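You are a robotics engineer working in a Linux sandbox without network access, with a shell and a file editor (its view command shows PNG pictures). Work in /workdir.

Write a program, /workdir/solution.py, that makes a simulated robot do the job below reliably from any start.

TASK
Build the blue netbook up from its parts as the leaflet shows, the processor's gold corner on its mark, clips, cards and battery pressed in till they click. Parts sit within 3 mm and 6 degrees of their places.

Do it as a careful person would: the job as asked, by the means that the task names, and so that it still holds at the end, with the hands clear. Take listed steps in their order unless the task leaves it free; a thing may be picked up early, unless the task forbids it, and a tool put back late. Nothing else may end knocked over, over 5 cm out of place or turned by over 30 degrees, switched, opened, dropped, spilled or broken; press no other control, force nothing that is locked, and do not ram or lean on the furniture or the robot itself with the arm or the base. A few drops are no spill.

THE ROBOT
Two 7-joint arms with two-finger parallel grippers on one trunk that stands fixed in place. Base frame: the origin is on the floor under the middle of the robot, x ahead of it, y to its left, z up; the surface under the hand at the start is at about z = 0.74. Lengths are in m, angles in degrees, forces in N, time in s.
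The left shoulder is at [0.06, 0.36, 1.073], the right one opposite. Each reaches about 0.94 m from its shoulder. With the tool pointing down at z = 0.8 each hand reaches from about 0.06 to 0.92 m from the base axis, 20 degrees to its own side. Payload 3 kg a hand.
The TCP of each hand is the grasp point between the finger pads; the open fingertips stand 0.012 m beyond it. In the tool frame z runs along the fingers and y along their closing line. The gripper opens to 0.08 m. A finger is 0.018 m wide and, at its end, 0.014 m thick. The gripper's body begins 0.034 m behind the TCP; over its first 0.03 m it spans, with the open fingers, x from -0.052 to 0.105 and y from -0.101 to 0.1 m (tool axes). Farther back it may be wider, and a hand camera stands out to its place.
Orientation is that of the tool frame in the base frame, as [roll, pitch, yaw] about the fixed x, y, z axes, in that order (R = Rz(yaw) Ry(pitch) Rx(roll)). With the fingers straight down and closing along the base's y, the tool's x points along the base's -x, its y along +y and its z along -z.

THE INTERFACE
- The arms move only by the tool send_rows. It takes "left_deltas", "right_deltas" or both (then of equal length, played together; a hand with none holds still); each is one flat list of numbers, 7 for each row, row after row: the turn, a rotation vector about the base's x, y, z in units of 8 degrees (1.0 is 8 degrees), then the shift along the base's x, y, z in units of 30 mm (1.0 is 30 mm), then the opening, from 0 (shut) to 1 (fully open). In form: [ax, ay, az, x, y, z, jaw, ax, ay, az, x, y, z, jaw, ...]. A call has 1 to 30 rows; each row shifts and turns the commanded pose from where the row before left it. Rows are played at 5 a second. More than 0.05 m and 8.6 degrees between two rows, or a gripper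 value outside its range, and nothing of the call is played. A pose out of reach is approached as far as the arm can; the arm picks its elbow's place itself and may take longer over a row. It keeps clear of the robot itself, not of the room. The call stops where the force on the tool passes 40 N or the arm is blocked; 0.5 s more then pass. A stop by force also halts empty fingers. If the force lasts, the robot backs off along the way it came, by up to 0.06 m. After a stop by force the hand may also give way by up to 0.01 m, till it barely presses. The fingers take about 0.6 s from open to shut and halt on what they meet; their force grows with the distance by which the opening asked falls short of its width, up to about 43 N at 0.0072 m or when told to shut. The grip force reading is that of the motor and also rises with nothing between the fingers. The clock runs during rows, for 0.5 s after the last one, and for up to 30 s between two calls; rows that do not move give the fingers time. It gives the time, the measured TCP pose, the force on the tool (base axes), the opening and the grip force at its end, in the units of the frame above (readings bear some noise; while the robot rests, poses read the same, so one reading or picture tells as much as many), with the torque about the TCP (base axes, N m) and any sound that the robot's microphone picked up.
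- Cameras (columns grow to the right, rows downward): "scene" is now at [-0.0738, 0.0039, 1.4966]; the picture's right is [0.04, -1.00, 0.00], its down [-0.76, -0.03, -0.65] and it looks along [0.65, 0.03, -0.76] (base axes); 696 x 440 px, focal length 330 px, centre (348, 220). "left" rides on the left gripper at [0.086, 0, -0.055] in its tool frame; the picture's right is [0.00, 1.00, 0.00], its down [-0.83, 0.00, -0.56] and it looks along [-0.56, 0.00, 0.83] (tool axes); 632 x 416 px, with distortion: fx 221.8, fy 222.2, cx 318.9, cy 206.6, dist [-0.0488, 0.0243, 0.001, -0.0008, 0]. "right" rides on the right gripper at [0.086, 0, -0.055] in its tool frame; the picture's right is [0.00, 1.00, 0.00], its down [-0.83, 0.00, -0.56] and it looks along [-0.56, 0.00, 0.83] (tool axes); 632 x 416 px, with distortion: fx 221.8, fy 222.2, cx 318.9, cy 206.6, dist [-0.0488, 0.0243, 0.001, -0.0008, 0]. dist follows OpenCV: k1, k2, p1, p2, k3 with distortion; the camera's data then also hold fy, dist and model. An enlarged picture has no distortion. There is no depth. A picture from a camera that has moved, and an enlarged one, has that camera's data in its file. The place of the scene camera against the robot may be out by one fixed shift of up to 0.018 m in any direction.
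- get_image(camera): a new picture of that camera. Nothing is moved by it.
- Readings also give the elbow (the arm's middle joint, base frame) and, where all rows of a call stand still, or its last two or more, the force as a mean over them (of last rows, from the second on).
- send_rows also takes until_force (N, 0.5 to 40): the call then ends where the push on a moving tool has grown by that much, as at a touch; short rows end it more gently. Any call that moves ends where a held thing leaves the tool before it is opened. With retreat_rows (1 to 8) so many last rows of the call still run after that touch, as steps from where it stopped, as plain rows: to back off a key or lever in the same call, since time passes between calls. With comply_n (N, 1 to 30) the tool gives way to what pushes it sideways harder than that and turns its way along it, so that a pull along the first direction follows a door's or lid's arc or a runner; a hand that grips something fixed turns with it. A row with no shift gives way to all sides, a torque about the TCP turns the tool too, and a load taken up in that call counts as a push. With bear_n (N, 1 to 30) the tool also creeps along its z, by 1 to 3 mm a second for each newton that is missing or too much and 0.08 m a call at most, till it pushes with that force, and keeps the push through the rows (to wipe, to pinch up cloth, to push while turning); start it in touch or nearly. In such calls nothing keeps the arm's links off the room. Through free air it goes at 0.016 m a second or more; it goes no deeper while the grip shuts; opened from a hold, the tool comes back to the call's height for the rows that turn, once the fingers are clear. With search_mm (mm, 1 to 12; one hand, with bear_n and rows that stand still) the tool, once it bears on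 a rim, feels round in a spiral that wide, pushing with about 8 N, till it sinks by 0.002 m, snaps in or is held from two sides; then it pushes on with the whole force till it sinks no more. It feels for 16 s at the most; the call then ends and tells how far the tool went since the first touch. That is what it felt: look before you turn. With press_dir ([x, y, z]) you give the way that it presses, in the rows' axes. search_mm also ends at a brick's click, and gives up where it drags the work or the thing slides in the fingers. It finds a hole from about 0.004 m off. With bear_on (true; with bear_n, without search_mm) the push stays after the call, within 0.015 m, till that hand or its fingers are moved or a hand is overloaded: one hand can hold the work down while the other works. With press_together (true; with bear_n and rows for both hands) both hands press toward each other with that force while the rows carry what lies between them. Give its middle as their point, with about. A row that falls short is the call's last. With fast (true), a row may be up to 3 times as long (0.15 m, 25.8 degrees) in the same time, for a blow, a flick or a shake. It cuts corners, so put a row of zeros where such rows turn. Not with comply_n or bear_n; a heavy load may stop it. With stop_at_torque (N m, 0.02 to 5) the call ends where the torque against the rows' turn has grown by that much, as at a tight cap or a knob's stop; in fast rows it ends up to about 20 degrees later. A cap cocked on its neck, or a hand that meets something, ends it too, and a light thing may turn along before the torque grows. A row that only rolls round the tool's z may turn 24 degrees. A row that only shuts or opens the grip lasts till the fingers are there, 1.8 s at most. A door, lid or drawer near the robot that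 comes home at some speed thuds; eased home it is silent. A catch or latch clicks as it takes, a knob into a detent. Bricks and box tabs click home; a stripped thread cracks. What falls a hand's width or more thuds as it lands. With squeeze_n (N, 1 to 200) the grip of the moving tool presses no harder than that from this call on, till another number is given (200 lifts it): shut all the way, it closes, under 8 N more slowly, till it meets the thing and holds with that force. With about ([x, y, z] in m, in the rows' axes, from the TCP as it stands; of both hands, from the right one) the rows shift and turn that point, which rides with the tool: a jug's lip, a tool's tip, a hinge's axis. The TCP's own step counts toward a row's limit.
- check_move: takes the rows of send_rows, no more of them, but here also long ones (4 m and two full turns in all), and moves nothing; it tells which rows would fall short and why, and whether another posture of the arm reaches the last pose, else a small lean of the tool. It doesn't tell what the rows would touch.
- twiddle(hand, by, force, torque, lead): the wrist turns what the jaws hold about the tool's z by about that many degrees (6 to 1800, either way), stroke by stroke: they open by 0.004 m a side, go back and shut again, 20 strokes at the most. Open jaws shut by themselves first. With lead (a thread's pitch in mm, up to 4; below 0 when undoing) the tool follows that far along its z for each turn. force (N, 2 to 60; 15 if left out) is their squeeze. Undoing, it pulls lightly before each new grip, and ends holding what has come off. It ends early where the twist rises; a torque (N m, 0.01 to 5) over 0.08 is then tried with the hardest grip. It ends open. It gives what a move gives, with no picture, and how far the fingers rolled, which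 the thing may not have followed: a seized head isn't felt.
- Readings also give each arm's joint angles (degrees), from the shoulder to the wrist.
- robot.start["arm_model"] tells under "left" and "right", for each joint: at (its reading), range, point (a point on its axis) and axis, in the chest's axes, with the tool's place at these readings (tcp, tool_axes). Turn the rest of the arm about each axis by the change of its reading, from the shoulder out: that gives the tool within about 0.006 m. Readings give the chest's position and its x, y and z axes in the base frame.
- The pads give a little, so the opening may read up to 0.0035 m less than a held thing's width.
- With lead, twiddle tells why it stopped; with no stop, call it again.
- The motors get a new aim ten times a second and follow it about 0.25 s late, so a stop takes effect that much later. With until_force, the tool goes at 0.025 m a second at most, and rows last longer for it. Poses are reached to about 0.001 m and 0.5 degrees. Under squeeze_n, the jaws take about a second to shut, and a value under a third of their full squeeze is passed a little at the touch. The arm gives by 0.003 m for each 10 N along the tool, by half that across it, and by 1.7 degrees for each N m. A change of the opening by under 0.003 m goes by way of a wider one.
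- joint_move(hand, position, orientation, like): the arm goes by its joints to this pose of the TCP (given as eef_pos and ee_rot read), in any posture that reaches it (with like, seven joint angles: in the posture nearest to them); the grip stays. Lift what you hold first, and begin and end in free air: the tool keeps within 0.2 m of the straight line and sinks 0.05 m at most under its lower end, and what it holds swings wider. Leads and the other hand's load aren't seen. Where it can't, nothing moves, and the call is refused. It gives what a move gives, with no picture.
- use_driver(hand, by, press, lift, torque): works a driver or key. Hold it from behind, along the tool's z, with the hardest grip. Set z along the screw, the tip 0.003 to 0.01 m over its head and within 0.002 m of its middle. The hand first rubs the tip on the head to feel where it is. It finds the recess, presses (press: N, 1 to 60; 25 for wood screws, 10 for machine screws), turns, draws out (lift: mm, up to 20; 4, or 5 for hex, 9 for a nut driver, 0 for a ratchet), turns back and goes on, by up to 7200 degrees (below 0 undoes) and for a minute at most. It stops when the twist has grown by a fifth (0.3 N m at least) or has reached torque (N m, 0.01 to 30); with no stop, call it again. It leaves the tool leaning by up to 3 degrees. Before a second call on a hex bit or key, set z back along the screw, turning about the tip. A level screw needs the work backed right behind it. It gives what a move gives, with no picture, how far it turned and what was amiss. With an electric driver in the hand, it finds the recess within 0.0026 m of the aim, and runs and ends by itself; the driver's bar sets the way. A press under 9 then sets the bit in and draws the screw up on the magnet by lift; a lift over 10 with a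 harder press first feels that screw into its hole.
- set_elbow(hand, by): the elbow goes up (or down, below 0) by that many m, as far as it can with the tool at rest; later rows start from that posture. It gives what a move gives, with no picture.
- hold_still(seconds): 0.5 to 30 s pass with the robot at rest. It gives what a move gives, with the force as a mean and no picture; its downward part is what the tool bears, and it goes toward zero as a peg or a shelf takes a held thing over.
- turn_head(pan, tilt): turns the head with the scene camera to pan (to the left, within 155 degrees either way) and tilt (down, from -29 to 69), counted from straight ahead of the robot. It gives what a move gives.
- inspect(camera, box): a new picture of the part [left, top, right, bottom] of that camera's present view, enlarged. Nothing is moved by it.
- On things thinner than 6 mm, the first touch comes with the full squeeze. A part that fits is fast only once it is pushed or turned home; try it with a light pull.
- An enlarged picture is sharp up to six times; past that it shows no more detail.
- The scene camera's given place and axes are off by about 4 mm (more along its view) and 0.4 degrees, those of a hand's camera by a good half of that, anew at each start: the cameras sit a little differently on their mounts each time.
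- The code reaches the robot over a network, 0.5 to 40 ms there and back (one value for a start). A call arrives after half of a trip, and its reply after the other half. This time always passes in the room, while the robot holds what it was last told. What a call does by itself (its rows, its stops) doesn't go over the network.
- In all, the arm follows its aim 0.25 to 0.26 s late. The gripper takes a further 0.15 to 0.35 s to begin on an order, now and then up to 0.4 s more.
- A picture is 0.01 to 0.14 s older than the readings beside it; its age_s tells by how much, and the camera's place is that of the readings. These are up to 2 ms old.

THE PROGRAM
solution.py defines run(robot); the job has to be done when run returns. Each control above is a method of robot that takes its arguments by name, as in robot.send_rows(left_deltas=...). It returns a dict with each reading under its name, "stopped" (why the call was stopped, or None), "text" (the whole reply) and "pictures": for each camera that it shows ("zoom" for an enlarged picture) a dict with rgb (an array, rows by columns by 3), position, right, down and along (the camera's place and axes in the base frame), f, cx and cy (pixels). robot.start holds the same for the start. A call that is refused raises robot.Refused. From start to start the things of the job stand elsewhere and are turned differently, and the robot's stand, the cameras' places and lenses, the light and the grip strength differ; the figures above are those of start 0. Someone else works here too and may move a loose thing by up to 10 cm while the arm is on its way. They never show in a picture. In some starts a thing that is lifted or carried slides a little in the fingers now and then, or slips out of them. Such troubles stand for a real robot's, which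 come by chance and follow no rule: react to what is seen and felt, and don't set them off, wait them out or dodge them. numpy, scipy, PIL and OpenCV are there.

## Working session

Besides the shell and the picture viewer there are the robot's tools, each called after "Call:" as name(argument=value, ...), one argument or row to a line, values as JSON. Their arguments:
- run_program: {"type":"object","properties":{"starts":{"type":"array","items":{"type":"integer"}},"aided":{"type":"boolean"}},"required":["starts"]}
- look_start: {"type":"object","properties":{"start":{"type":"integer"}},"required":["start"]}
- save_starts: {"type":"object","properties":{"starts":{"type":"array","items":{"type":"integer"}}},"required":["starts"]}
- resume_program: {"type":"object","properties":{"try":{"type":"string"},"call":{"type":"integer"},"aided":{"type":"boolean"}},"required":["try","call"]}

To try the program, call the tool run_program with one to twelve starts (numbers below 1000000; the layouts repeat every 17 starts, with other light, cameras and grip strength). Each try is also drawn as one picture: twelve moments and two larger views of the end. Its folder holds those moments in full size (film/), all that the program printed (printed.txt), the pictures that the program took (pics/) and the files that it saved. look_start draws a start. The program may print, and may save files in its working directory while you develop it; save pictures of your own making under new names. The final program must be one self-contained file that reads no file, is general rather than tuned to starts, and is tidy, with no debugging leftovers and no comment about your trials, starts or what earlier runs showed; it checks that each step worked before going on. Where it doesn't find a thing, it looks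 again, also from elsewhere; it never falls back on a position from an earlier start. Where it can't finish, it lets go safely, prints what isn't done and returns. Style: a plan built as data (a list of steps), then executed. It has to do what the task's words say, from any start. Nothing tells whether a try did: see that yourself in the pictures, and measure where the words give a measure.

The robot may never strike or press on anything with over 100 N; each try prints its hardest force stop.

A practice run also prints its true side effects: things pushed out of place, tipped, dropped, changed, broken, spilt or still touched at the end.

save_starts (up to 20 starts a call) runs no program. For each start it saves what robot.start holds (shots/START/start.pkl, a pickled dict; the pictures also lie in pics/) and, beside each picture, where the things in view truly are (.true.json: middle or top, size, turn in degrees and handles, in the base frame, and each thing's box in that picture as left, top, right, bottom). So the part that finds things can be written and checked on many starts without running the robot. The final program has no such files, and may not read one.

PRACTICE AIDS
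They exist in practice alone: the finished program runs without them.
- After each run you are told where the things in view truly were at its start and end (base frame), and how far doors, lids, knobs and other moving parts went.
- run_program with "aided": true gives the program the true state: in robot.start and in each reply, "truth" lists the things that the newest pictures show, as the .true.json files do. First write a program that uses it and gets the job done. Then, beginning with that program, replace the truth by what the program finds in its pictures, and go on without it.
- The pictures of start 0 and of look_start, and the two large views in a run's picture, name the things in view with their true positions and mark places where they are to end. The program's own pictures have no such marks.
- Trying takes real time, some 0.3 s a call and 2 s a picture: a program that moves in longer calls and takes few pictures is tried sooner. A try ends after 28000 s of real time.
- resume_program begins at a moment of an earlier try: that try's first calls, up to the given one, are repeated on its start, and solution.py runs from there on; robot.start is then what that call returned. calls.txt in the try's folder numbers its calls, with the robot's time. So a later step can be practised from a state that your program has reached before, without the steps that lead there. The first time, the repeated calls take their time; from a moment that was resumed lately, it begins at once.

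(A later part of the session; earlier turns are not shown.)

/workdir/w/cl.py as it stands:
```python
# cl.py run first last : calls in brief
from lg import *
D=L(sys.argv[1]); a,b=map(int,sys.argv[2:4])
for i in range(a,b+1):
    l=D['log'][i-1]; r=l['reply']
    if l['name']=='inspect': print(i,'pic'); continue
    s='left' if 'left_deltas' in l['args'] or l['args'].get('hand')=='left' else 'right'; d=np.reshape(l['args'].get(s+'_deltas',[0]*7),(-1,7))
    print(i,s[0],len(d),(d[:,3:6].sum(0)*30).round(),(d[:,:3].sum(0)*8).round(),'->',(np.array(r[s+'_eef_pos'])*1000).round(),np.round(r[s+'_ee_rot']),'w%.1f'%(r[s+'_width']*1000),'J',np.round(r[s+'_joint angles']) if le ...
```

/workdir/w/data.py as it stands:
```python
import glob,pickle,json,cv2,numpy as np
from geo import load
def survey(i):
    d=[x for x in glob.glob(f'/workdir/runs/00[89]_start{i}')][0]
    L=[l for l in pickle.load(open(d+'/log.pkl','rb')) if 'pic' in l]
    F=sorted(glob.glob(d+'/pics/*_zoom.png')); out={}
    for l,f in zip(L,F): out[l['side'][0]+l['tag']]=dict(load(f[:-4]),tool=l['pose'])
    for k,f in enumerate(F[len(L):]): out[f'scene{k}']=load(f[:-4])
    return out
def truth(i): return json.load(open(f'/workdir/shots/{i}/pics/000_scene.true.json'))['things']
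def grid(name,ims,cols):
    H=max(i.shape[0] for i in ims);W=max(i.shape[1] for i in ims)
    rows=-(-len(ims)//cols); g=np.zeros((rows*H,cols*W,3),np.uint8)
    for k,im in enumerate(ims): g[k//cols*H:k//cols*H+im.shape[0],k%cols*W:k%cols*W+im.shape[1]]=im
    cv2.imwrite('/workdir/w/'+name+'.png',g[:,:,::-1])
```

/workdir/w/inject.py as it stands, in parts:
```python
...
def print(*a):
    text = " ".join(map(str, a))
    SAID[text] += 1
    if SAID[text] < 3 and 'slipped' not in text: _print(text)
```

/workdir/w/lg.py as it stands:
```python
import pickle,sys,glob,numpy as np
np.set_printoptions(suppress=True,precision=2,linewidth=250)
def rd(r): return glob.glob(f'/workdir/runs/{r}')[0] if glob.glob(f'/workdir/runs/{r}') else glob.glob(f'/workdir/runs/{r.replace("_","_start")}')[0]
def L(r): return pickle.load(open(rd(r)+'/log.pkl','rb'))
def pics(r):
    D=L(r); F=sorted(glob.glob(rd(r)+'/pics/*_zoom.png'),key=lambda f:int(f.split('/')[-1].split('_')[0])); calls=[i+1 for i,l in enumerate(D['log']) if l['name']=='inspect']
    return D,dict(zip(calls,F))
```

```bash
cd /workdir && cat src/f_ways.py
```

```text
# ---------------------------------------------------------------- choosing a way

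PITCHES = (0, 8, -8, 15, -15, 22, -22, 30, -30, 37, -37, 42, -42)  # how far a hand may lean about its closing line


@dataclass
class Hold:
    """How an arm takes hold of a part.

    hand: the hand's pose on the part. lift: how much higher than that the fingers have to stay.
    gap: how much wider than the part they are open on their way down.
    """
    cost: float
    arm: Arm
    grip: tuple
    hand: np.ndarray
    lift: float
    gap: float


@dataclass
class Move:
    """A part's way to a goal: the holds at its beginning and at its end."""
    pick: Hold
    place: Hold

    @property
    def cost(self):
        return self.pick.cost + self.place.cost


def leaning(pitch):
    """A hand that leans about its closing line, with its lowest edge where its tips would be."""
    if not pitch:
        return np.eye(4)
    return rigid((0, 0, 0.9), turn([0, pitch, 0])) @ at(0.9 / np.sin(np.radians(pitch)) - 9 * np.sign(pitch))


def touch_points(thing):
    """Where fingertips could rest on a part, as frames on it: first its middle or its crest, then round its edge."""
    top, points = np.array(KINDS[thing.name].top), thing.shape.surface
    if tilt_of(thing.pose) > 20:
        points = apply(thing.pose, points)
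        return [[inv(thing.pose) @ at(*points[points[:, 2] > points[:, 2].max() - 1].mean(0))]]
    face = points[np.abs(points[:, 2] - top[2]) < 2]
    rim = [face[(face @ turn([0, 0, heading])[:, 0] + face[:, 2]).argmax()] for heading in range(0, 360, 45)]
    return [[at(*top)], [at(*point + 3.5 * (top - point) / norm(top - point)) for point in rim]]


def across(thing):
    """The grips that lie about level on a part as it is, each with the upright hand's pose at its middle."""
    kind, up = KINDS[thing.name], thing.pose[2, :3]
    yaw = np.degrees(np.arctan2(up[1], up[0])) if kind.turns == ROUND else 0
    lines = [(grip, turn([0, 0, grip[3] + yaw])[:, 1]) for grip in kind.grips]
    lines.append(((*kind.top[:2], kind.top[2] / 2, None, kind.top[2]), np.array([0, 0, 1])))
    for (grip, line), sign in product(lines, (1, -1)):
        if abs(line @ up) < 0.42:
            side = np.cross(sign * line, up) / norm(np.cross(line, up))
            yield grip, rigid(grip[:3], np.c_[side, sign * line, np.cross(side, sign * line)])


def tipping(thing, hold):
    """How to lean the hand for letting go of a part low over the table and nearly face up, as (cost, pose)."""
    points, options = apply(inv(hold.hand), thing.shape.points), []
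    boxes = [*GRIPPER, *finger_boxes(hold.grip[4] + 4)]
    for roll, pitch in product((0, 18, -18), range(-30, 90, 5)):
        hand = twist([0, 0, 0, roll, pitch, 0])
        bottom = apply(hand, points)[:, 2].min()
        height = max(TABLE - bottom, intrusion(hand, boxes, points[:0]) + 3)
        fall, tilt = height + bottom - TABLE, tilt_of(hand @ inv(hold.hand))
        cost = np.interp(tilt, (25, 72, 180), (0, 6, 60)) + fall / 25 + tilt_of(hand) / 40
        options.append((cost, raised(hand, height)))
    return min(options, key=itemgetter(0))


def best_move(picks, places):
    return min((Move(picks[key], places[key]) for key in picks if key in places), key=attrgetter('cost'), default=None)


class Planner(Bench):
    """Finds the holds and ways that the arms can manage among the things on the table."""

    random = np.random.default_rng(0)  # so that a nudge that did nothing isn't repeated

    def judge(self, thing, pose):
        """A function that tells, for a hand near that pose, its strain and how far its fingers are in the way."""
        wide, close = (points[norm(points[:, :2] - pose[:2, 3], axis=1) < reach] for points, reach in
                       ((self.obstacles(thing), 230), (self.obstacles(thing, 35), 130)))
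        close = close[norm(close[:, :2] - pose[:2, 3], axis=1) > 2.5]  # a pin in the part's own hole is no hindrance
        wide = np.unique(np.ceil(wide / [6, 6, 3]) - [0.5, 0.5, 0], axis=0) * [6, 6, 3]

        def rate(arm, hand, opening):
            strain = arm.strain(hand)
            squeeze = intrusion(hand, HAND_BODY, wide) if np.isfinite(strain) else np.inf
            if squeeze > 4:
                return np.inf, np.inf
            return (strain + max(0, squeeze + 2) + (tilt_of(hand) / 16) ** 2,
                    max(0, intrusion(hand, finger_boxes(opening), close)))

        return rate

    def holds(self, thing, pose, grips, turns, gap, leeway):
        """The holds that can be reached on a part at a pose; of those that differ by a turn of the part, the best."""
        rate, holds = self.judge(thing, pose), {}
        spins = [at(yaw=360 * k / turns) for k in range(turns)]
        for (rank, grip), pitch, flip in product(enumerate(grips), PITCHES, (0, 180) if turns == 1 else (0,)):
            hand = at(*grip[:3], grip[3] + flip) @ leaning(pitch)
            for arm, spin in product(self.arms, spins):
                strain, lift = rate(arm, pose @ spin @ hand, grip[4] + gap)
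                cost = strain + lift + (rank + abs(pitch) / 20) / 2 + 0.4 * arm.parked
                key = arm, rank, pitch, flip
                if lift <= leeway(grip) and (key not in holds or cost < holds[key].cost):
                    holds[key] = Hold(cost, arm, grip, spin @ hand, lift, gap)
        return holds

    def picks(self, thing, pose):
        """The holds by which a part can be taken from a pose."""
        kind = KINDS[thing.name]
        holds = self.holds(thing, pose, kind.grips, kind.turns, 8, lambda grip: max(0.3, kind.top[2] - grip[2] - 2.5))
        for hold in holds.values():
            hold.cost += 2 * thing.failed[hold.grip] + 2 * thing.failed[hold.grip, hold.arm]
        return holds

    def places(self, thing, pose):
        """The holds by which a part can be put at a pose."""
        kind = KINDS[thing.name]
        return self.holds(thing, pose, kind.grips, kind.turns, 2.6, lambda grip: 7.5)

    def pinches(self, thing):
        """The holds on a part that lies askew or overturned, by as much of its sides as stands clear."""
        rate, reach = self.judge(thing, thing.pose), thing.shape.radius / 2
        pitches, shifts = (0, 12, -12, 23, -23, 33, 40), (0, 0.6, -0.6, 1, -1)
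        for (grip, upright), pitch, shift in product(across(thing), pitches, shifts):
            hand = upright @ twist([0, 0, 0, 0, pitch, 0]) @ at(shift * np.clip(reach, 5, 14))
            x, y, z = apply(inv(hand), thing.shape.surface).T
            top = min(z[(np.abs(x) < 7.5) & (side * y > grip[4] / 2 - 0.7)].max(initial=-99) for side in (1, -1))
            hand = hand @ at(z=top - 4)
            overhangs = ((np.abs(x) < 10) & (np.abs(y) > grip[4] / 2 + 1.5) & (z > top - 4)).any()
            if top == -99 or overhangs or z[np.abs(x) < 40].max() > top + 35:
                continue
            for arm, gap in product(self.arms, (8, 5)):
                strain, lift = rate(arm, thing.pose @ hand, grip[4] + gap)
                if lift < 2.5:
                    cost = strain / 2 + lift + abs(shift) + (8 - gap) / 3 + 0.4 * arm.parked + 3 * thing.failed[grip]
                    yield Hold(cost, arm, grip, hand, lift, gap)

    def righting(self, thing):
        """A pinch, and the pose over bare table at which to let go of the part then; or None."""
        options = [(hold, *tipping(thing, hold)) for hold in self.pinches(thing) if thing.failed[hold.grip] < 3]
        points = self.obstacles(thing)[::3]
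        for hold, _, lean in sorted(options, key=lambda option: option[0].cost + option[1])[:6]:
            arm, boxes, ways = hold.arm, [*GRIPPER, *finger_boxes(hold.grip[4] + 4)], []
            spots = islice(self.spots(thing, np.array([440, 200 * arm.sign])), 60)
            places = {tuple(apply(spot, thing.shape.middle)[:2].round()) for spot in spots}
            for place, yaw in product(places, range(0, 360, 30)):
                hand = at(*place, 0, yaw) @ lean
                rise = max(0, intrusion(hand, boxes, points) + 3)
                outward = 1 - np.cos(np.arctan2(hand[1, 2], hand[0, 2]) - np.radians(arm.azimuth(place)))
                cost = arm.strain(hand) + rise / 4 + outward * (tilt_of(hand) / 20) ** 2
                ways += [(cost, raised(hand, rise))] if rise < 30 else []
            cost, hand = min(ways, key=itemgetter(0), default=(np.inf, None))
            if np.isfinite(cost):
                return hold, hand @ inv(hold.hand)
        return None

    def touch(self, thing, goal):
        """The best way to keep the shut fingertips on a part from where it is to a goal, at its middle if possible."""
        rate = self.judge(thing, goal)
        for points in touch_points(thing):
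            holds = []
            for point in points:
                for hold in self.holds(thing, thing.pose @ point, [(0, 0, 0, 0, 0)], ROUND, 0, lambda grip: 1).values():
                    hold.hand = point @ hold.hand
                    hold.cost += sum(rate(hold.arm, goal @ hold.hand, 0))
                    holds += [hold] if np.isfinite(hold.cost) else []
            if holds:
                return min(holds, key=attrgetter('cost'))
        return None

    def spots(self, thing, near):
        """Poses at which a part could lie on bare table, the nearest to a point first."""
        others = [other for other in self.things if other is not thing]
        points = np.vstack([self.marks, self.obstacles(thing)[::3]])
        shape, taken = thing.shape, []
        for x, y in sorted(product(range(370, 760, 20), range(-400, 401, 20)), key=lambda p: norm(p - near[:2])):
            if any(norm(np.subtract(p, (x, y))) < 50 for p in taken) or any(o.covers((x, y, 0), 20) for o in others):
                continue
            for yaw in [0] if KINDS[thing.name].turns == ROUND else range(0, 360, 30):
                pose = at(x, y, TABLE - shape.low[2], yaw) @ at(*-shape.middle[:2])
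                if not Thing(thing.name, pose).covers(points, 24).any():
                    taken.append((x, y))
                    yield pose

    def relay(self, thing, picks, places, near):
        """A move to a spot on the table from where the part can go on, as (cost of both, move, spot)."""
        best = np.inf, None, None
        for count, spot in enumerate(islice(self.spots(thing, near), 100)):
            first = best_move(picks, self.places(thing, spot))
            second = first and best_move(self.picks(thing, spot), places)
            if second and first.cost + second.cost < best[0]:
                best = first.cost + second.cost, first, spot
            if best[1] and count > 20:
                break
        return best

    def pick_cost(self, thing, pose):
        return min((hold.cost for hold in self.picks(thing, pose).values()), default=np.inf)

    def slide(self, thing, options):
        """The first of some goals, as (cost, goal), to which a part can be slid, as (touch, goal); or None."""
        for cost, goal in sorted(options, key=itemgetter(0))[:8]:
            hold = np.isfinite(cost) and self.touch(thing, goal)
            if hold:
                return hold, goal
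        return None

    def within_bounds(self, thing, pose):
        """Whether a part can slide to a pose without crossing the rim of the chassis."""
        points = apply(pose, thing.shape.points)
        if self.chassis.covers(thing.middle):
            return self.chassis.covers(points, -5).all()
        return not self.chassis.covers(points).any()

    def drag(self, thing):
        """A slide over clear ground to where a part can be gripped, or None."""
        points = self.obstacles(thing, 35)
        points = np.vstack([self.marks[:0 if thing.pose[2, 3] > TABLE + 5 else None],
                            points[points[:, 2] > thing.corners()[:, 2].min() + 1]])
        points, options = points[~thing.covers(points, 14)], []
        for heading in range(0, 360, 30):
            way = [at(*turn([0, 0, heading])[:, 0] * distance) @ thing.pose for distance in range(20, 180, 20)]
            way = takewhile(lambda pose: not Thing(thing.name, pose).covers(points, 3).any(), way)
            way = [pose for pose in way if self.within_bounds(thing, pose)]
            for count, (nearly, goal) in enumerate(zip(way, way[1:])):
                if self.picks(thing, nearly):
                    cost = self.pick_cost(thing, goal)
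                    options.append((cost + count / 2, goal))
                    if cost < 1:
                        break
        return self.slide(thing, options)

    def nudge(self, thing):
        """A short slide, over low things if need be, to where a part has more room; or None."""
        points, heights, options = self.obstacles(thing, 35), apply(thing.pose, thing.shape.points)[:, 2], []
        tall = points[points[:, 2] > heights.max()]
        for heading in range(0, 360, 30):
            for distance in (15, 25, 35, 45):
                shift = at(*turn([0, 0, heading])[:, 0] * distance)
                there = Thing(thing.name, shift @ thing.level(TABLE + thing.shape.middle[2]))
                rest = points[there.covers(points), 2].max(initial=TABLE)
                if rest > heights.min() + 8 or (norm(tall[:, :2] - there.middle[:2], axis=1) < 12).any():
                    break
                if self.within_bounds(thing, shift @ thing.pose):
                    cost = self.pick_cost(thing, raised(there.pose, rest - TABLE)) + max(0, rest - heights.min()) / 2
                    cost += there.covers(self.marks, 20).sum() / 8 + distance / 15 + self.random.uniform(0, 4)
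                    options.append((cost, shift @ thing.pose))
        return self.slide(thing, options)

    def hindrance(self, thing):
        """A loose part without which the thing could be gripped or slid, or None."""
        loose = [other for other in self.things if other is not thing and not other.built_in]
        for other in sorted(loose, key=lambda other: norm(other.corners()[:, :2] - thing.middle[:2], axis=1).min())[:3]:
            self.things.remove(other)
            helps = self.picks(thing, thing.pose) or self.drag(thing)
            self.things.append(other)
            if helps:
                return other
        return None
```

```bash
cd /workdir && cat src/g_build.py src/z_debug.py w/flip.py w/inject.py
```

```text
# ---------------------------------------------------------------- building

TRIES = 20  # how often a step may look and act

# The tries at a seat: how far to aim aside, and how far the part may have slid in the fingers by then.
FEELERS = ((0, 0.25), (0, 2), (1.3, 0.25), (-1.3, 0.25), (0, 0.25))


def nearest_seat(thing, seat):
    """The seat, in that turn of it which the part fits and is closest to."""
    yaw, turns = yaw_of(inv(seat) @ thing.pose), KINDS[thing.name].turns
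    return seat @ at(yaw=yaw if turns == ROUND else round(yaw * turns / 360) * 360 / turns)


class Builder(Planner):
    """Takes the parts and puts them in."""

    def clicked(self, mark):
        """Whether a latch has taken since that many sounds had been heard, and has not let go again."""
        return self.sounds[mark:][-1:] == ['snap']

    def bear_down(self, arm, mark, strokes):
        """Press in so many short strokes, or till there is a click."""
        for _ in range(strokes):
            if not self.clicked(mark):
                arm.lower(3, 5)
                note(' press', arm.pose[2, 3], arm.force, self.sounds[-1:], len(self.sounds))

    def take(self, thing, hold, views):
        """Grip a part and lift it. The grip counts as failed till it holds."""
        arm, width, others = hold.arm, hold.grip[4], self.bodies(thing)
        arm.opening, tried = width + hold.gap, [hold.grip, (hold.grip, arm)]
        thing.failed.update(tried)
        self.travel(arm, raised(thing.pose @ hold.hand, 30))
        close = arm.picture(thing.near(arm.pose[:3, 3], 8))
        thing.pose = fit(thing.shape, thing.pose, [*views, close], doubt(thing.name, 1, 1, 1, 1), others)[0]
        note(' three', six(thing.pose) - [0, 0, TABLE, 0, 0, 0])
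        for level in (TABLE, TABLE + TRAY) if tilt_of(thing.pose) < 20 else ():
            if np.abs(thing.corners()[::2, 2] - level).max() < 1.8:
                thing.pose = at(*thing.pose[:2, 3], level - thing.shape.low[2], yaw_of(thing.pose))
        before = thing.pose  # dev
        thing.pose, share = fit(thing.shape, thing.pose, [close], doubt(thing.name, 0.8, FIXED, FIXED, 0.5), others)
        note(' close', share, six(inv(before) @ thing.pose)[[0, 1, 5]], thing.pose[2, 3] - TABLE)
        if share < 0.35:
            raise Setback(f"the {thing.name} isn't seen under the hand")
        grasp = thing.pose @ hold.hand
        if not arm.move(raised(grasp, hold.lift + 9), 5, until_force=8):
            arm.settle(raised(grasp, hold.lift + 9))
            for _ in range(2):
                gap = arm.pose[2, 3] - grasp[2, 3]
                if gap <= 0.7 or arm.lower(gap):
                    break
        if arm.pose[2, 3] < grasp[2, 3] + hold.lift + 3.5:
            arm.jaws(0, squeeze_n=20)
        note(' grip', arm.width - width, six(inv(grasp) @ arm.pose), arm.force)
        thing.handled = True
        if not max(width - 3.5, 1) < arm.width < width + 1.5:
            arm.release(max(arm.width + 4, width + hold.gap))
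            raise Setback(f"the {thing.name} wasn't gripped")
        thing.failed.subtract(tried)
        miss = inv(arm.pose) @ grasp
        arm.held = twist([miss[0, 3], 0, miss[2, 3], 0, turn_of(miss[:3, :3])[1], 0]) @ inv(hold.hand)
        arm.load, arm.girth, hold.lift = thing, arm.width, max(0, -miss[2, 3])
        arm.lift(15)

    def aim(self, arm, base, gripped, slide):
        """Measure where the base is, and how the part sits in the fingers. slide: how far it may have slid across."""
        thing = arm.load
        views = [arm.picture(self.chassis.corners()), arm.picture(thing.near(arm.pose[:3, 3], 10))]
        pose = arm.pose @ gripped
        for spread in ((slide, 0.3, 2, 0.4, 4, 0.6), (slide / 2, 0.2, 0.7, 0.3, 1.5, 0.4)):
            spread = np.multiply(spread, doubt(thing.name, 1, 1, 1, 1))
            pose, share = fit(thing.shape, pose, views, spread, self.bodies(thing), levelled(arm.pose))
        note('  in hand', share, six(inv(levelled(arm.pose)) @ pose @ inv(gripped) @ inv(arm.pose) @ levelled(arm.pose)))
        if share > 0.4:
            thing.pose, arm.held = pose, inv(arm.pose) @ pose
        return self.follow(base, views)

    def put(self, move, step, base):
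        """Lower the held part into its seat, feeling about if it lands on the rim, and let go."""
        arm, thing, gripped = move.pick.arm, move.pick.arm.load, move.pick.arm.held
        place, drop = at(*step.seat) @ move.place.hand @ inv(move.pick.hand), max(0, move.place.lift - move.pick.lift)
        hover, perches, mark = max(step.rim, drop) + 4, KINDS[thing.name].perches, len(self.sounds)

        def goal(height):
            return raised(base.pose @ place @ inv(arm.held), height)

        self.travel(arm, goal(25))
        if not self.aim(arm, base, gripped, 0.25):
            self.find_chassis()
            if not np.isfinite(self.judge(thing, goal(0))(arm, goal(drop), 0)[0]):
                raise Setback('the seat is out of reach now')
            self.travel(arm, goal(25))
            self.aim(arm, base, gripped, 0.25)
        for offset, slide in FEELERS:
            arm.move(goal(hover), 5)
            if not self.aim(arm, base, gripped, slide):
                raise Setback('the chassis has moved')
            arm.settle(goal(hover) @ at(offset))
            height = hover
            for force in (3, 5, 5):
                arm.lower(height - drop + (2.5 if drop < 1 else 0), force)
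                before, height = height, arm.pose[2, 3] - goal(0)[2, 3]
                note('  lower', drop, six(inv(goal(0)) @ arm.pose), arm.force, self.sounds[-1:], len(self.sounds))
                if height < drop + 1 or height > before - 0.5:
                    break
            entered = height < max(step.rim - 1.5, drop + 1.3)
            if perches:
                self.bear_down(arm, mark, 4 if entered else 0)
            if self.clicked(mark) or (entered and not perches):
                arm.release()
                thing.pose = base.pose @ place
                return
        thing.failed[move.pick.grip] += 1
        if perches:
            arm.lift(15)
            raise Setback(f"the {thing.name} doesn't click")
        arm.release()

    def set_down(self, arm, spot):
        self.travel(arm, raised(spot @ inv(arm.held), 14))
        arm.lower(18)
        arm.release()

    def push(self, thing, hold, goal, press):
        """Put the shut fingertips on a part, slide it to a goal, and press it there so many times or till it clicks.

        Returns how high its top stands over where it would be at the goal.
        """
        arm, mark = hold.arm, len(self.sounds)
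        arm.opening = 0
        self.travel(arm, raised(thing.pose @ hold.hand, 7))
        arm.settle(raised(thing.pose @ hold.hand, 7))
        arm.lower(12)
        note(' touch', six(inv(goal @ hold.hand) @ arm.pose), arm.force, self.sounds[-1:], len(self.sounds))
        shift = at(*goal[:2, 3], 0, yaw_of(goal)) @ inv(at(*thing.pose[:2, 3], 0, yaw_of(thing.pose)))
        if not self.clicked(mark) and norm(apply(shift, thing.middle) - thing.middle) > 1.2:
            arm.send([arm.pose] * 5 + arm.line(arm.pose, shift @ arm.pose, 1 if press else 3),
                     bear_n=4, press_dir=[0, 0, -1])
            thing.pose = shift @ thing.pose
            note(' slid', six(inv(goal @ hold.hand) @ arm.pose), arm.force, self.sounds[-1:], len(self.sounds))
        self.bear_down(arm, mark, press)
        height = (arm.pose - goal @ hold.hand)[2, 3] + max(0, arm.force[2]) * 0.3
        arm.lift(30, 10)
        return height

    def transfer(self, thing, move, spot, views):
        """Carry a part to a spot on the table."""
        note(' relay', thing.name, move.pick.arm.side, move.cost, move.pick.grip, tilt_of(move.pick.hand), six(spot))
        self.take(thing, move.pick, views)
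        self.set_down(move.pick.arm, spot @ move.place.hand @ inv(move.pick.hand))
        thing.failed.clear()

    def free(self, thing, views):
        """For a part that can't be carried as it lies: right it, slide it, or take away what hinders that."""
        righting = (tilt_of(thing.pose) > 8 or self.chassis.covers(thing.middle)) and self.righting(thing)
        if righting:
            hold, pose = righting
            note(' righting', hold.arm.side, hold.grip, hold.gap, hold.lift, tilt_of(thing.pose @ hold.hand), tilt_of(pose @ hold.hand), six(pose))
            self.take(thing, hold, views)
            self.set_down(hold.arm, pose)
            thing.pose, thing.astray = thing.level(TABLE + 3), True
            return thing.failed.clear()
        thing.failed.clear()
        slide = self.drag(thing)
        other = not slide and not self.picks(thing, thing.pose) and self.hindrance(thing)
        if other:
            views, picks = self.examine(other, self.chassis), self.picks(other, other.pose)
            _, move, spot = self.relay(other, picks, picks, np.array([400, other.middle[1] / 2]))
            if move:
                return self.transfer(other, move, spot, views)
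        note(' drag' if slide else ' nudge')
        slide = slide or (thing.handled and self.nudge(thing))
        if slide:
            note(' slide', slide[0].arm.side, tilt_of(thing.pose @ slide[0].hand), (slide[1] - thing.pose)[:3, 3])
            return self.push(thing, *slide, 0)
        self.survey()
        raise Setback(f"the {thing.name} can't be got at")

    def carry(self, thing, step, base, views):
        """Bring a part to its seat, or else to where that can be done from."""
        picks = self.picks(thing, thing.pose) if tilt_of(thing.pose) < 60 else {}
        picks = {key: hold for key, hold in picks.items() if thing.failed[hold.grip] < 2}
        places = self.places(thing, base.pose @ at(*step.seat))
        if not places:
            raise Setback(f"the seat of the {thing.name} can't be reached")
        move, first = best_move(picks, places), None
        if picks and (not move or move.cost > min(hold.cost for hold in places.values()) + 6):
            cost, first, spot = self.relay(thing, picks, places, (thing.middle + self.chassis.middle) / 2)
        if first and (not move or cost + 2 < move.cost):
            self.transfer(thing, first, spot, views)
        elif move:
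            note(' move', move.pick.arm.side, move.cost, move.pick.grip, tilt_of(move.pick.hand), move.pick.lift, move.place.lift)
            self.take(thing, move.pick, views)
            self.put(move, step, base)
        else:
            self.free(thing, views)

    def unload(self):
        """Lay what the hand still holds on bare table."""
        arm, thing = self.active, self.active.load
        if thing:
            turns = KINDS[thing.name].turns
            for spot, k in product(islice(self.spots(thing, thing.middle), 60), range(turns)):
                spot = spot @ at(yaw=360 * k / turns)
                if sum(self.judge(thing, spot)(arm, spot @ inv(arm.held), arm.width + 4)) < 7:
                    return self.set_down(arm, spot)
            arm.lower(arm.pose[2, 3] - TABLE)
            arm.release()

    def advance(self, step, pushes, mark):
        """Look at the step's part and do what it needs next. Returns whether it is in.

        pushes: how often each part has been pushed since it was put. mark: the number of sounds before the step.
        """
        self.unload()
        if not any(thing.name == step.part and not thing.built_in for thing in self.things):
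            self.survey(self.chassis and step.part)
        base = next(thing for thing in self.things if thing.name == step.base)
        loose = [thing for thing in self.things if thing.name == step.part and not thing.built_in]
        if not loose:
            raise Setback(f'no {step.part} is seen')
        thing = min(loose, key=lambda thing: norm(thing.pose[:3, 3] - apply(base.pose, step.seat)))
        views, top = self.examine(thing, base), at(*KINDS[step.part].top)
        seat = nearest_seat(thing, base.pose @ at(*step.seat))
        miss = inv(seat @ top) @ thing.pose @ top
        aside, over, askew = norm(miss[:2, 3]), miss[2, 3], norm(turn_of(miss[:3, :3]))
        done = self.clicked(mark) and aside < 3 if step.click else aside < 1.5 and over < 1 and askew < 3
        if aside < 20:  # dev
            note(' seat', step.part, six(miss), done)
        if not done:
            hold = aside < 6 and askew < 15 and pushes[thing] < 2 and self.touch(thing, seat)
            if hold:
                pushes[thing] += 1
                height = self.push(thing, hold, seat, 2 if step.click else 1)
                done = not step.click and aside < 2 and askew < 5 and height < 1.3
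            else:
                pushes[thing] = 0
                self.carry(thing, step, base, views)
        if done:
            thing.pose, thing.built_in = nearest_seat(thing, base.pose @ at(*step.seat)), True
        return done

    def attempt(self, action, *arguments):
        """Do something that may meet a setback, and say so if it does. A fit with too little to go on is one too."""
        try:
            return action(*arguments)
        except (Setback, ValueError, self.active.robot.Refused) as setback:
            print(f'Setback: {setback}.')
            note('SETBACK', setback)
            return None

    def perform(self, step):
        """Go on with a step till it is done. Returns whether it is."""
        pushes, mark = Counter(), len(self.sounds)
        note('STEP', step.part, step.seat)
        return any(self.attempt(self.advance, step, pushes, mark) for _ in range(TRIES))

    def press(self, thing):
        """Press a built-in part down where it is."""
        self.examine(thing, self.chassis)
        hold = self.touch(thing, thing.pose)
        if hold:
            self.push(thing, hold, thing.pose, 2)

    def secure(self):
        """If a latch has let go since its step, press the parts that click once more. Returns whether all hold."""
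        names = {step.part for step in PLAN if step.click}
        parts = [thing for thing in self.things if thing.built_in and thing.name in names]

        def holding():
            return self.sounds.count('snap') - self.sounds.count('pop') >= len(parts)

        for thing in reversed(parts):
            if not holding():
                self.attempt(self.press, thing)
        return holding()


def run(robot):
    builder = Builder(robot)
    undone = [f'the {step.part} is not in' for step in dropwhile(builder.perform, PLAN)]
    builder.attempt(builder.unload)
    if not builder.secure():
        undone.append('a part has come out of its latch')
    for arm in builder.arms:
        builder.attempt(builder.park, arm)
    print(f'Not done: {", ".join(undone)}.' if undone else 'All the parts are in.')


# ---------------------------------------------------------------- DEV ONLY
import pickle, time, traceback, sys
np.set_printoptions(suppress=True, precision=2, linewidth=250)
LOG, NOTES, FITS = [], [], []
def six(T): return np.r_[T[:3, 3], turn_of(T[:3, :3])]
def note(*a):
    NOTES.append('%4d %4.0f ' % (len(LOG), next((l['reply']['time_s'] for l in LOG[::-1] if 'time_s' in l['reply']), 0)) + ' '.join('%.2f' % x if isinstance(x, float) else str(x) for x in a))
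class Spy:
    def __init__(s, robot): s._r = robot; s.start = robot.start; s.Refused = robot.Refused
    def __getattr__(s, name):
        def call(**k):
            r = getattr(s._r, name)(**k)
            LOG.append(dict(name=name, args=k, reply={a: b for a, b in r.items() if a != 'pictures'}))
            return r
        return call
_view_init, _fit, _run = View.__init__, fit, run
def _vi(self, picture, given, mount, gain, robot):
    _view_init(self, picture, given, mount, gain, robot); self.call = len(LOG); self.gain = gain
View.__init__ = _vi
def fit(shape, pose, views, spread, others=(), pivot=None):
    r = _fit(shape, pose, views, spread, others, pivot); nm = {id(v): k for k, v in SHAPES.items()}
    FITS.append(dict(call=len(LOG), note=len(NOTES), by=sys._getframe(1).f_code.co_name, name=nm.get(id(shape), 'chassis'), start=pose, pose=r[0], share=r[1], spread=spread, pivot=pivot, others=[(nm.get(id(s)), p) for s, p in others],
                     views=[dict(call=v.call, pose=v.pose, given=v.given, gain=v.gain, robot=[p for _, p in v.robot]) for v in views]))
    return r
def run(robot):
    t0 = time.time()
    try: _run(Spy(robot))
    except Exception: NOTES.append(traceback.format_exc()); print(traceback.format_exc()[-600:])
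    finally:
        open('notes.txt', 'w').write('\n'.join(NOTES) + '\n'); pickle.dump(dict(log=LOG, fits=FITS), open('log.pkl', 'wb'))
        print('real %.0f cpu %.0f calls %d' % (time.time() - t0, time.process_time(), len(LOG)))
_advance, T0 = Builder.advance, time.time()
def _adv(self, *a):
    if time.time() - T0 > 7200: raise RuntimeError('dev time limit')
    return _advance(self, *a)
Builder.advance = _adv
# DEV: turn small parts face down before their step, and go on after failed steps
_rng = np.random.default_rng(int(time.time() * 1000) % 100000); FLIP, FLIPPED = [False], [0]
_tipping, _carry, _perform = tipping, Builder.carry, Builder.perform
def tipping(thing, hold):
    if FLIP[0]: hold = Hold(hold.cost, hold.arm, hold.grip, spun(thing.shape, np.eye(4), (180, 0, 0)) @ hold.hand, hold.lift, hold.gap)
    return _tipping(thing, hold)
def _c(self, thing, step, base, views):
    if thing.shape.radius < 45 and not FLIPPED[0]:
        FLIPPED[0] = 1; FLIP[0] = True; r = _rng.random() < (0.3 if KINDS[thing.name].turns == ROUND else 0.6) and self.righting(thing); FLIP[0] = False
        if r:
            note('INJECT FLIP', thing.name, r[0].grip, tilt_of(thing.pose @ r[0].hand), tilt_of(r[1]))
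            self.take(thing, r[0], views); self.set_down(r[0].arm, r[1]); thing.pose, thing.astray = thing.level(TABLE + 3), True
            return
    return _carry(self, thing, step, base, views)
Builder.carry = _c
def _perf(self, step):
    FLIPPED[0] = 0
    if not _perform(self, step): note('STEP FAILED', step.part); print('STEP FAILED', step.part)
    return True
Builder.perform = _perf
_print, SAID = print, Counter()
def print(*a):
    text = " ".join(map(str, a))
    SAID[text] += 1
    if SAID[text] < 3: _print(text)
# DEV: let go of a carried part now and then (once a step at most), and go on after failed steps
_rng = np.random.default_rng(int(time.time() * 1000) % 100000); DROP_RATE = 0.5; DROPPED = [0]
_send = Arm.send
def _dropping(self, path, **options):
    if self.load and not DROPPED[0] and not options and len(path) > 4 and sys._getframe(1).f_code.co_name == 'cross' and norm((path[-1] - self.pose)[:2, 3]) > 60 and _rng.random() < DROP_RATE * (1 if self.load.shape.radius < 45 else 0.5):
        DROPPED[0] = 1
        k = int(len(path) * _rng.uniform(0.3, 1) ** 0.45); load, self.load = self.load, None
        tools = [p @ inv(FINGERTIPS) for p in (self.pose, *path[:k + 1])]
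        rows = [[*turn_of(b[:3, :3] @ a[:3, :3].T) / 8, *(b - a)[:3, 3] / 30, 0] for a, b in zip(tools, tools[1:])]
        for r in rows[-3:]: r[6] = min(1, (self.width + 8) / 80)
        for first in range(0, len(rows), 30): self.read(self.robot.send_rows(**{self.side + '_deltas': np.round(rows[first:first + 30], 6).ravel().tolist()}))
        note('INJECT', load.name, self.pose[:3, 3].round()); self.load = load; self.opening = 0
        _send(self, [self.pose]); return _send(self, [self.pose] * 3)
    return _send(self, path, **options)
Arm.send = _dropping
_perform = Builder.perform
def _perf(self, step):
    DROPPED[0] = 0
    if not _perform(self, step): note('STEP FAILED', step.part); print('STEP FAILED', step.part)
    return True
Builder.perform = _perf
_print, SAID = print, Counter()
def print(*a):
    text = " ".join(map(str, a))
    SAID[text] += 1
    if SAID[text] < 3 and 'slipped' not in text: _print(text)
```

```bash
cd /workdir && ls runs | tail -12 && grep -n "STEP\|INJECT" runs/032_start7/notes.txt | head -30 && awk '$1>=340 && $1<=440' runs/032_start7/notes.txt | cut -c1-220 && python3 cl.py 032_7 376 395 2>/dev/null || (cd w && python3 cl.py 032_7 376 395)
```

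```text
028_start70
030_start0
030_start12
030_start15
030_start4
030_start6
030_start9
031_start0
032_start0
032_start12
032_start7
032_start9
1:   0    0 STEP main board (0, -10, 11.6)
32: 107  153 STEP processor (0, 0, 3.6)
50: 151  202 STEP fan (-40, 46.9, 10)
52: 160  220 INJECT FLIP fan (0, 0, 4, 0, 50) 23.00 108.12
71: 216  303 STEP fan (40, 46.9, 10)
94: 289  453 STEP heat sink (0, 0, 7.1)
109: 327  505 STEP clip (-26, 0, 8.7)
111: 336  520 INJECT FLIP clip (0, 0, 1, 0, 12) 12.00 96.93
141: 406  609 STEP clip (26, 0, 8.7)
143: 412  619 INJECT FLIP clip (0, 0, 1, 0, 12) 23.00 110.02
508:1329 1683 STEP FAILED clip
517:    if not _perform(self, step): note('STEP FAILED', step.part); print('STEP FAILED', step.part)
 340  526  three [ 727.79 -161.28   -0.11    1.19   -1.33    0.  ]
 340  526  close 0.00 [ 0. -0.  0.] 0.00
 340  526 SETBACK the clip isn't seen under the hand
 347  534  examine clip 0.00 [ 727.79 -161.28    0.      0.      0.      0.  ] 0.00 -0.60
 353  542   seek clip 2.53 [ 781. -191.  739.    0.   -2.   -0.]
 353  542   seek clip 2.52 [ 781. -191.  739.   -0.   -2.   -0.]
 360  551  examine clip 0.95 [ 780.39 -190.75    0.22    0.38   -0.76    0.01] 0.85 0.65
 360  551  move right 4.95 (0, 0, 1, 0, 12) 8.00 0 0
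 364  556  three [ 780.37 -190.77    0.24    0.35   -0.73    0.  ]
 364  556  close 0.90 [ 0.21 -0.03  0.  ] 0.00
 367  561  grip -0.70 [ 0.18 -0.07 -0.76  0.1  -0.3  -0.  ] [ 0.6 -0.1  0.5]
 373  570   in hand 0.66 [ 0.01 -0.15  0.06  0.01 -0.96 -0.  ]
 373  570   follow 0.90 [ 0.03  0.16 -0.  ]
 377  573   in hand 0.66 [ 0.02 -0.16  0.04  0.01 -1.38  0.  ]
 377  573   follow 0.96 [ 0.19 -0.19  0.09]
 380  578   lower 0 [-0.03 -0.25  1.8  -0.2   0.2   0.02] [-0.1  0.1  0.1] [] 0
 381  579   lower 0 [-0.1  -0.14  0.8  -0.1   0.1   0.02] [ 0.  -0.1 -0.6] ['snap'] 1
 391  589   follow 0.93 [ 1.53 -2.4   0.15]
 391  589  examine clip 0.54 [ 550.47   45.45   26.54   -6.3     5.33 -162.23] 5.75 0.55
 391  589  tumbled 0.71 [ 551.27   44.69   27.28   -0.82    1.82 -162.46] 1.39 1.27
 391  589  seat clip [-2.66 -4.12  6.96 -1.34 -0.4  -0.  ] False
 394  595  touch [ 3.71  1.48  7.48  1.02 -0.18 -0.03] [0.5 0.9 1.5] ['snap'] 1
 395  598  slid [-0.37 -0.11  6.98  1.02 -0.28 -0.03] [-0.2  1.7  4.4] ['snap'] 1
 396  599  press 773.00 [-2.  -1.2  2.6] ['snap'] 1
 397  600  press 773.10 [0.4 0.5 1.7] ['snap'] 1
 406  609   follow 0.93 [-0.02  0.02  0.02]
 406  609  examine clip 0.82 [ 551.09   42.13   27.13   -0.82    3.32 -162.44] 2.38 0.64
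 406  609  tumbled 0.83 [ 551.06   42.14   27.17   -1.      3.75 -162.43] 2.70 1.46
 406  609  seat clip [-1.66 -1.61  6.84 -2.69 -0.31  0.  ] True
 406  609 STEP clip (26, 0, 8.7)
 412  619  examine clip 0.93 [ 720.62 -312.48   -0.15   -1.53   -1.33   -0.  ] 2.02 0.72
 412  619 INJECT FLIP clip (0, 0, 1, 0, 12) 23.00 110.02
 416  626  three [ 720.59 -312.47   -0.1    -1.43   -1.25    0.  ]
 416  626  close 0.90 [ 0.1  -0.13 -0.  ] 0.00
 421  633  grip -0.70 [-0.8   0.55  0.35 -0.05 -0.18 -0.11] [-1.1  0.1 -0.3]
 434  658   seek clip 2.40 [ 378. -311.  739.   -0.    2.   -0.]
 434  658   seek clip 2.39 [ 377. -311.  739.    0.    3.   -0.]
 440  666  examine clip 0.97 [ 377.41 -310.73    0.2    -1.29    1.34    0.02] 1.86 0.67
 440  666  move right 0.01 (0, 0, 1, 0, 12) 0.00 0 0
376 pic
377 pic
378 r 1 [-0. -1.  1.] [ 0. -0.  0.] -> [551.  40. 782.] [-180.    7.   18.] w11.7 J    
379 r 1 [0. 1. 0.] [0. 0. 0.] -> [551.  41. 782.] [-180.    7.   18.] w11.7 J    
380 r 11 [  0.   0. -11.] [0. 0. 0.] -> [551.  41. 776.] [-180.    7.   18.] w11.7 J  stopped in row 11 (right hand): the force on the tool changed by as mu  
381 r 4 [ 0.  0. -4.] [0. 0. 0.] -> [551.  41. 775.] [-180.    7.   18.] w11.6 J  stopped in row 4 (right hand): the force on the tool changed by as muc snap 
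382 r 1 [0. 0. 0.] [0. 0. 0.] -> [551.  41. 775.] [-180.    7.   18.] w15.0 J    
383 r 5 [ 0.  0. 35.] [0. 0. 0.] -> [552.  41. 810.] [-180.    7.   18.] w15.0 J    
384 r 6 [-15.   8.  38.] [ -1.  -7. -43.] -> [536.  49. 848.] [180.   0. -26.] w14.9 J    
385 r 1 [0 0 0] [0 0 0] -> [536.  50. 848.] [180.   0. -26.] w14.9 J    
386 pic
387 pic
388 r 15 [29.  4. -1.] [   0.   -0. -110.] -> [565.  54. 847.] [ 180.   -0. -136.] w14.9 J    
389 r 1 [0 0 0] [0 0 0] -> [565.  54. 846.] [ 180.   -0. -136.] w14.9 J    
390 pic
391 pic
392 r 1 [-14.  -9. -24.] [1. 1. 3.] -> [552.  45. 823.] [ 179.    0. -133.] w0.2 J    
393 r 2 [ -0.  -1. -31.] [-0.  0.  0.] -> [552.  44. 792.] [ 179.    0. -132.] w0.2 J    
394 r 12 [  0.   0. -12.] [0. 0. 0.] -> [552.  43. 786.] [ 179.    0. -132.] w0.2 J  stopped in row 8 (right hand): the force on the tool changed by as muc  
395 r 10 [-1. -5.  0.] [ 0.  0. -0.] -> [550.  39. 785.] [ 179.    0. -132.] w0.2 J    
```

```bash
cd /workdir && cat w/cl.py w/ov.py w/lg.py w/dev.py w/ed.py; ls w | tr '\n' ' '
```

```text
# cl.py run first last : calls in brief
from lg import *
D=L(sys.argv[1]); a,b=map(int,sys.argv[2:4])
for i in range(a,b+1):
    l=D['log'][i-1]; r=l['reply']
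    if l['name']=='inspect': print(i,'pic'); continue
    s='left' if 'left_deltas' in l['args'] or l['args'].get('hand')=='left' else 'right'; d=np.reshape(l['args'].get(s+'_deltas',[0]*7),(-1,7))
    print(i,s[0],len(d),(d[:,3:6].sum(0)*30).round(),(d[:,:3].sum(0)*8).round(),'->',(np.array(r[s+'_eef_pos'])*1000).round(),np.round(r[s+'_ee_rot']),'w%.1f'%(r[s+'_width']*1000),'J',np.round(r[s+'_joint angles']) if len(sys.argv)>4 else '',(r['stopped'] or '')[:70],r.get('heard') or '', ' '.join(x for x in r['text'].split('\n') if 'short' in x or 'reach' in x)[:200])
# ov.py run call[:name] ... : overlays of the last fits made at these calls
from dev import *
from lg import *
def mk(v,F):
    w=View(load(F[v['call']][:-4]),v['given'],inv(v['given'])@v['pose'],v['gain'],[(FINGER if k>=len(v["robot"])-2 else PALM,p) for k,p in enumerate(v["robot"])]); w.call=v['call']; return w
def getfit(D,F,call,name=None,k=-1):
    fs=[f for f in D['fits'] if f['call']==call and (not name or name in f['name'])]
    f=dict(max(fs,key=lambda f:f['share']) if fs[k]['by'] in('recognise','<listcomp>') else fs[k]); f['views']=[mk(v,F) for v in f['views']]; f['others']=[(SHAPES[n],p) for n,p in f['others']]; f['shape']=SHAPES[f['name']]; return f
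if __name__=='__main__':
    ims=[]; r=None
    for a in sys.argv[1:]:
        if '_' in a: r=a; D,F=pics(r); continue
        if a[0]=='p': ims.append(load(F[int(a[1:])][:-4])['rgb']); continue
        c,n,vi=(a.split(':')+['',''])[:3]; f=getfit(D,F,int(c),n)
        for v in ([f['views'][int(vi)]] if vi else f['views']):
            im=overlay(v,[(f['shape'],f['pose'])],f['others']); cv2.putText(im,'%s %d %s %.2f'%(r,v.call,f['name'],f['share']),(5,15),0,.5,(255,255,0),1); ims.append(im)
    grid('a',ims,min(len(ims),2 if len(ims)<=4 else 3))
import pickle,sys,glob,numpy as np
np.set_printoptions(suppress=True,precision=2,linewidth=250)
def rd(r): return glob.glob(f'/workdir/runs/{r}')[0] if glob.glob(f'/workdir/runs/{r}') else glob.glob(f'/workdir/runs/{r.replace("_","_start")}')[0]
def L(r): return pickle.load(open(rd(r)+'/log.pkl','rb'))
def pics(r):
    D=L(r); F=sorted(glob.glob(rd(r)+'/pics/*_zoom.png'),key=lambda f:int(f.split('/')[-1].split('_')[0])); calls=[i+1 for i,l in enumerate(D['log']) if l['name']=='inspect']
    return D,dict(zip(calls,F))
import sys,glob,time
import numpy as np
np.set_printoptions(suppress=True,precision=2,linewidth=200)
for f in sorted(glob.glob('/workdir/src/[a-y]_*.py')): exec(compile(open(f).read(),f,'exec'))
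from data import survey,truth,grid,load
NAMES={'chassis':'chassis','main board':'main board','processor':'processor','fan':'fan','heat sink':'heat sink','clip':'clip','memory module':'memory','wireless card':'wireless','storage card':'storage','clock cell':'cell','USB board':'usb','speaker':'speaker','battery':'battery'}
RESTS={'chassis':0,'main board':11,'processor':11,'fan':0,'heat sink':8,'clip':0,'memory module':11,'wireless card':11,'storage card':11,'clock cell':11,'USB board':11,'speaker':0,'battery':0}
def overlay(view,items,others=(),zoom=1,crop=None):
    im=np.clip(view.rgb,0,255).astype(np.uint8)
    im=cv2.resize(im,None,fx=zoom,fy=zoom,interpolation=cv2.INTER_CUBIC); allp=[]
    for shape,pose in items:
        e=Edges(shape,pose,view,others)
        if not len(e.points): continue
        e.measure(pose,2); m=e.misses(pose); px=view.project(apply(pose,e.points)); allp.append(px)
        for p,w,mm in zip(px,e.weights,m):
            q=((p+.5)*zoom-.5).round().astype(int)
            cv2.circle(im,tuple(map(int,q)),1 if zoom>1.5 else 0,(0,255,0) if w>.5 and abs(mm)<1 else (255,255,0) if w>.5 else (255,0,255),-1)
    if crop and allp:
        p=np.vstack(allp)*zoom; a=np.maximum(p.min(0)-crop,0).astype(int); b=(p.max(0)+crop).astype(int); im=im[a[1]:b[1],a[0]:b[0]]
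    return im
def six(T): return np.r_[T[:3,3],turn_of(T[:3,:3])]
NOM=rigid([85.6,0,-54.4],turn([0,-34.25,0])@np.array([[0,-1,0],[1,0,0],[0,0,1.]]))
TIPS=rigid([0,0,12.3],np.diag([-1.,1,-1]))
def gain_of(p):
    v=hv(p); g=np.stack(np.meshgrid(np.arange(330,800,10),np.arange(-400,400,10),[740]),-1).reshape(1,-1,3); px=v.project(g)
    return np.array(GROUND)/np.median(v.sample(px)[v.holds(px)],0)
def hv(p,gain=1,mount=np.eye(4),w=0,eef=True):
    H=p['tool']@TIPS
    return View(p,p['tool']@NOM,mount,gain,[(FINGER,H@at(0,0,0,a)@at(0,w/2)) for a in (0,180)])
def refine(name,obs,solids,minn=25,thr=0.25,reach=4):
    """obs: (view,pose,others). per edge segment: outward and z displacement"""
    shape=SHAPES[name]; seg=[]; spacing=np.clip(shape.radius/35,0.6,2.5); info={}
    for si,(top,bottom,col) in enumerate(solids):
        for li,loop in enumerate((top,bottom) if top[0,2]-bottom[0,2]>0.5 else (top,)):
            for k,(a,b) in enumerate(zip(loop,np.roll(loop,1,axis=0))):
                n=max(1,round(norm(b-a)/spacing)); o=np.cross(b-a,[0,0,1]); o/=norm(o); o*=np.sign(o@((a+b)/2-loop.mean(0)))
                key=(si,li,int(round(np.degrees(np.arctan2(o[1],o[0]))/90))%4); seg+=[(key,o)]*n; info.setdefault(key,[]).append((a+b)/2)
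    tree=cKDTree(np.c_[shape.points,shape.tangents]); rows={}; cols={}
    for view,pose,others in obs:
        e=Edges(shape,pose,view,others)
        if len(e.points)<5: continue
        e.measure(pose,reach); m=-e.misses(pose); P=e.points.copy(); base=e.across(pose)
        idx=cKDTree(shape.points).query(P)[1]; O=np.array([seg[i][1] for i in idx])
        e.points=P+O*.1; jo=(e.across(pose)-base)*10; e.points=P+[0,0,.1]; jz=(e.across(pose)-base)*10; e.points=P
        sc=1/view.pixel_size(apply(pose,shape.middle))
        for i,w,a,b,c in zip(idx,e.weights,jo,jz,m): rows.setdefault(seg[i][0],[]).append((w,a/sc,b/sc,c/sc))
    for key in sorted(rows):
        r=np.array(rows[key]); ok=r[:,0]>.5
        if len(r)<minn: continue
        c=np.mean(info[key],0); tag='%2d %s %s at %s n=%d ok=%.2f'%(key[0],'tb'[key[1]],['+X','+Y','-X','-Y'][key[2]],np.round(c,1),len(r),ok.mean())
        if ok.sum()<10: print(tag); continue
        A,b=r[ok,1:3],r[ok,3]
        s=least_squares(lambda p:np.r_[A@p-b,p[1]*.04*np.sqrt(len(b))],[0,0],loss='soft_l1',f_scale=.15)
        if np.abs(s.x).max()>thr or ok.mean()<.6: print(tag,'out %.2f up %.2f rms %.2f'%(*s.x,np.median(np.abs(s.fun))))
def colours(name,obs):
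    shape=SHAPES[name]; acc={}
    for view,pose,others in obs:
        g=np.stack(np.meshgrid(np.arange(0,632,3.),np.arange(0,415,3.)),-1).reshape(-1,2); B=[(shape,pose),*others,*view.robot]
        cs=[cast(B,view.pose[:3,3],view.rays(g+d))[1] for d in ((0,0),(2,0),(-2,0),(0,2),(0,-2))]
        same=np.all([np.abs(c-cs[0]).sum(1)<1 for c in cs],0); px=view.rgb[g[:,1].astype(int),g[:,0].astype(int)]
        for c in np.unique(cs[0][same],axis=0):
            k=same&(cs[0]==c).all(1)
            if k.sum()>5: acc.setdefault(tuple(c.round().astype(int).tolist()),[]).append(np.median(px[k],0))
    for c,v in acc.items(): print('   colour',c,len(v),np.median(v,0).round(),'+-',np.std(v,0).round())
def sub(f,a,b,n=1):
    p='/workdir/src/'+f; s=open(p).read(); assert s.count(a)==n,(f,a,s.count(a)); open(p,'w').write(s.replace(a,b))
def between(f,a,b,new):
    p='/workdir/src/'+f; s=open(p).read(); i=s.index(a); j=s.index(b,i) if b else len(s); open(p,'w').write(s[:i]+new+s[j:])
a.png all0.png all1.png b.png ba.py c.png cal.pkl cl.py core0.py d.png d1.pkl d2.pkl data.py dev.py drop.py drops.pkl e40.py e41.py e42.py e43.py e44.py e45.py e50.py e51.py e52.py ed.py flip.py geo.py he004.pkl inject.py js.py lg.py mont.py mount.py nt.sh o1.txt o2.txt o33.pkl only4.py ortho.py ov.py pl.py real.py replay.py sheet.py sky.py snd.py st.py st8.py state_025_11_80.pkl state_025_2_80.pkl state_025_5_80.pkl state_025_8_80.pkl state_028_31_85.pkl state_028_65_85.pkl stops.py t1.py t10.py t11.py t12.py t13.py t14.py t15.py t16.py t17.py t18.py t19.py t2.py t20.py t21.py t22.py t23.py t24.py t25.py t26.py t27.py t3.py t30.py t31.py t32.py t33.py t4.py t40.py t41.py t42.py t43.py t44.py t45.py t5.py t50.py t51.py t52.py t53.py t6.py t7.py t8.py t9.py top.py wrist.py xlib.py 
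```

```bash
cd /workdir && export OMP_NUM_THREADS=1 && awk '$1>=285 && $1<=340' runs/032_start7/notes.txt | cut -c1-200; cd w; python3 ov.py 032_7 p376 p377 p386 p387 p390 p391; python3 - <<'P'
from lg import *
D=L('032_7')
for i in range(379,385):
    r=D['log'][i-1]['reply']; print(i,r['right_contact_force'],r['right_width'],r.get('heard'),r['stopped'])
P
```

```text
 289  453   follow 0.88 [ 0.25 -0.93  0.02]
 289  453  examine fan 0.83 [612.4  -21.47  10.56  -0.4   -0.05 -87.57] 0.37 0.62
 289  453  seat fan [-0.17  0.33  0.55 -0.24 -0.29 -0.08] True
 289  453 STEP heat sink (0, 0, 7.1)
 295  466  examine heat sink 0.79 [500.5  252.07  12.66  -1.2   -1.29 -25.43] 1.75 0.38
 295  466  move left 0.31 (0, 68, 1, 90, 9) 0.00 0 0.30
 299  473  three [500.22 252.27  12.96  -1.26  -1.26 -25.49]
 299  473  close 0.83 [-0.19  0.05  0.03] 12.95
 304  480  grip 0.20 [ 0.54 -0.36 -1.13 -0.21 -0.24 -0.13] [ 0.  -1.   0.4]
 311  486   in hand 0.92 [-0.22  0.23 -0.05  0.16 -0.23  0.11]
 311  486   follow 0.91 [0.2  0.29 0.03]
 315  489   in hand 0.82 [-0.23  0.25 -0.05  0.19 -0.15  0.1 ]
 315  489   follow 0.92 [-0.03 -0.24 -0.02]
 316  493   lower 0.30 [ 0.57 -0.76  1.33  0.29 -0.09  0.19] [-0.1  0.3 -0.1] [] 0
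 317  494   lower 0.30 [ 0.67 -0.86  1.33  0.29 -0.09  0.19] [ 0.   0.1 -0.4] [] 0
 327  505   follow 0.95 [ 0.47  0.21 -0.01]
 327  505  examine heat sink 0.86 [553.75  15.07  19.25   0.    -0.09 -87.41] 0.08 0.48
 327  505  seat heat sink [ 0.65  0.07  0.53  0.04 -0.06  0.1 ] True
 327  505 STEP clip (-26, 0, 8.7)
 336  520  examine clip 0.82 [ 727.78 -161.29   -0.11    1.15   -1.29    0.  ] 1.73 0.56
 336  520 INJECT FLIP clip (0, 0, 1, 0, 12) 12.00 96.93
 340  526  three [ 727.79 -161.28   -0.11    1.19   -1.33    0.  ]
 340  526  close 0.00 [ 0. -0.  0.] 0.00
 340  526 SETBACK the clip isn't seen under the hand
379 [0.1, 0.3, -0.9] 0.0117 None None
380 [-0.1, 0.1, 0.1] 0.0117 None stopped in row 11 (right hand): the force on the tool changed by as much as was asked; the commanded pose now lies on the row's line, as far along as the tool got
381 [0.0, -0.1, -0.6] 0.0116 snap stopped in row 4 (right hand): the force on the tool changed by as much as was asked; the commanded pose now lies on the row's line, as far along as the tool got
382 [-0.4, -0.7, -1.2] 0.015 None None
383 [2.2, 0.2, -2.1] 0.015 None None
384 [0.5, 0.4, 0.0] 0.0149 None None
```

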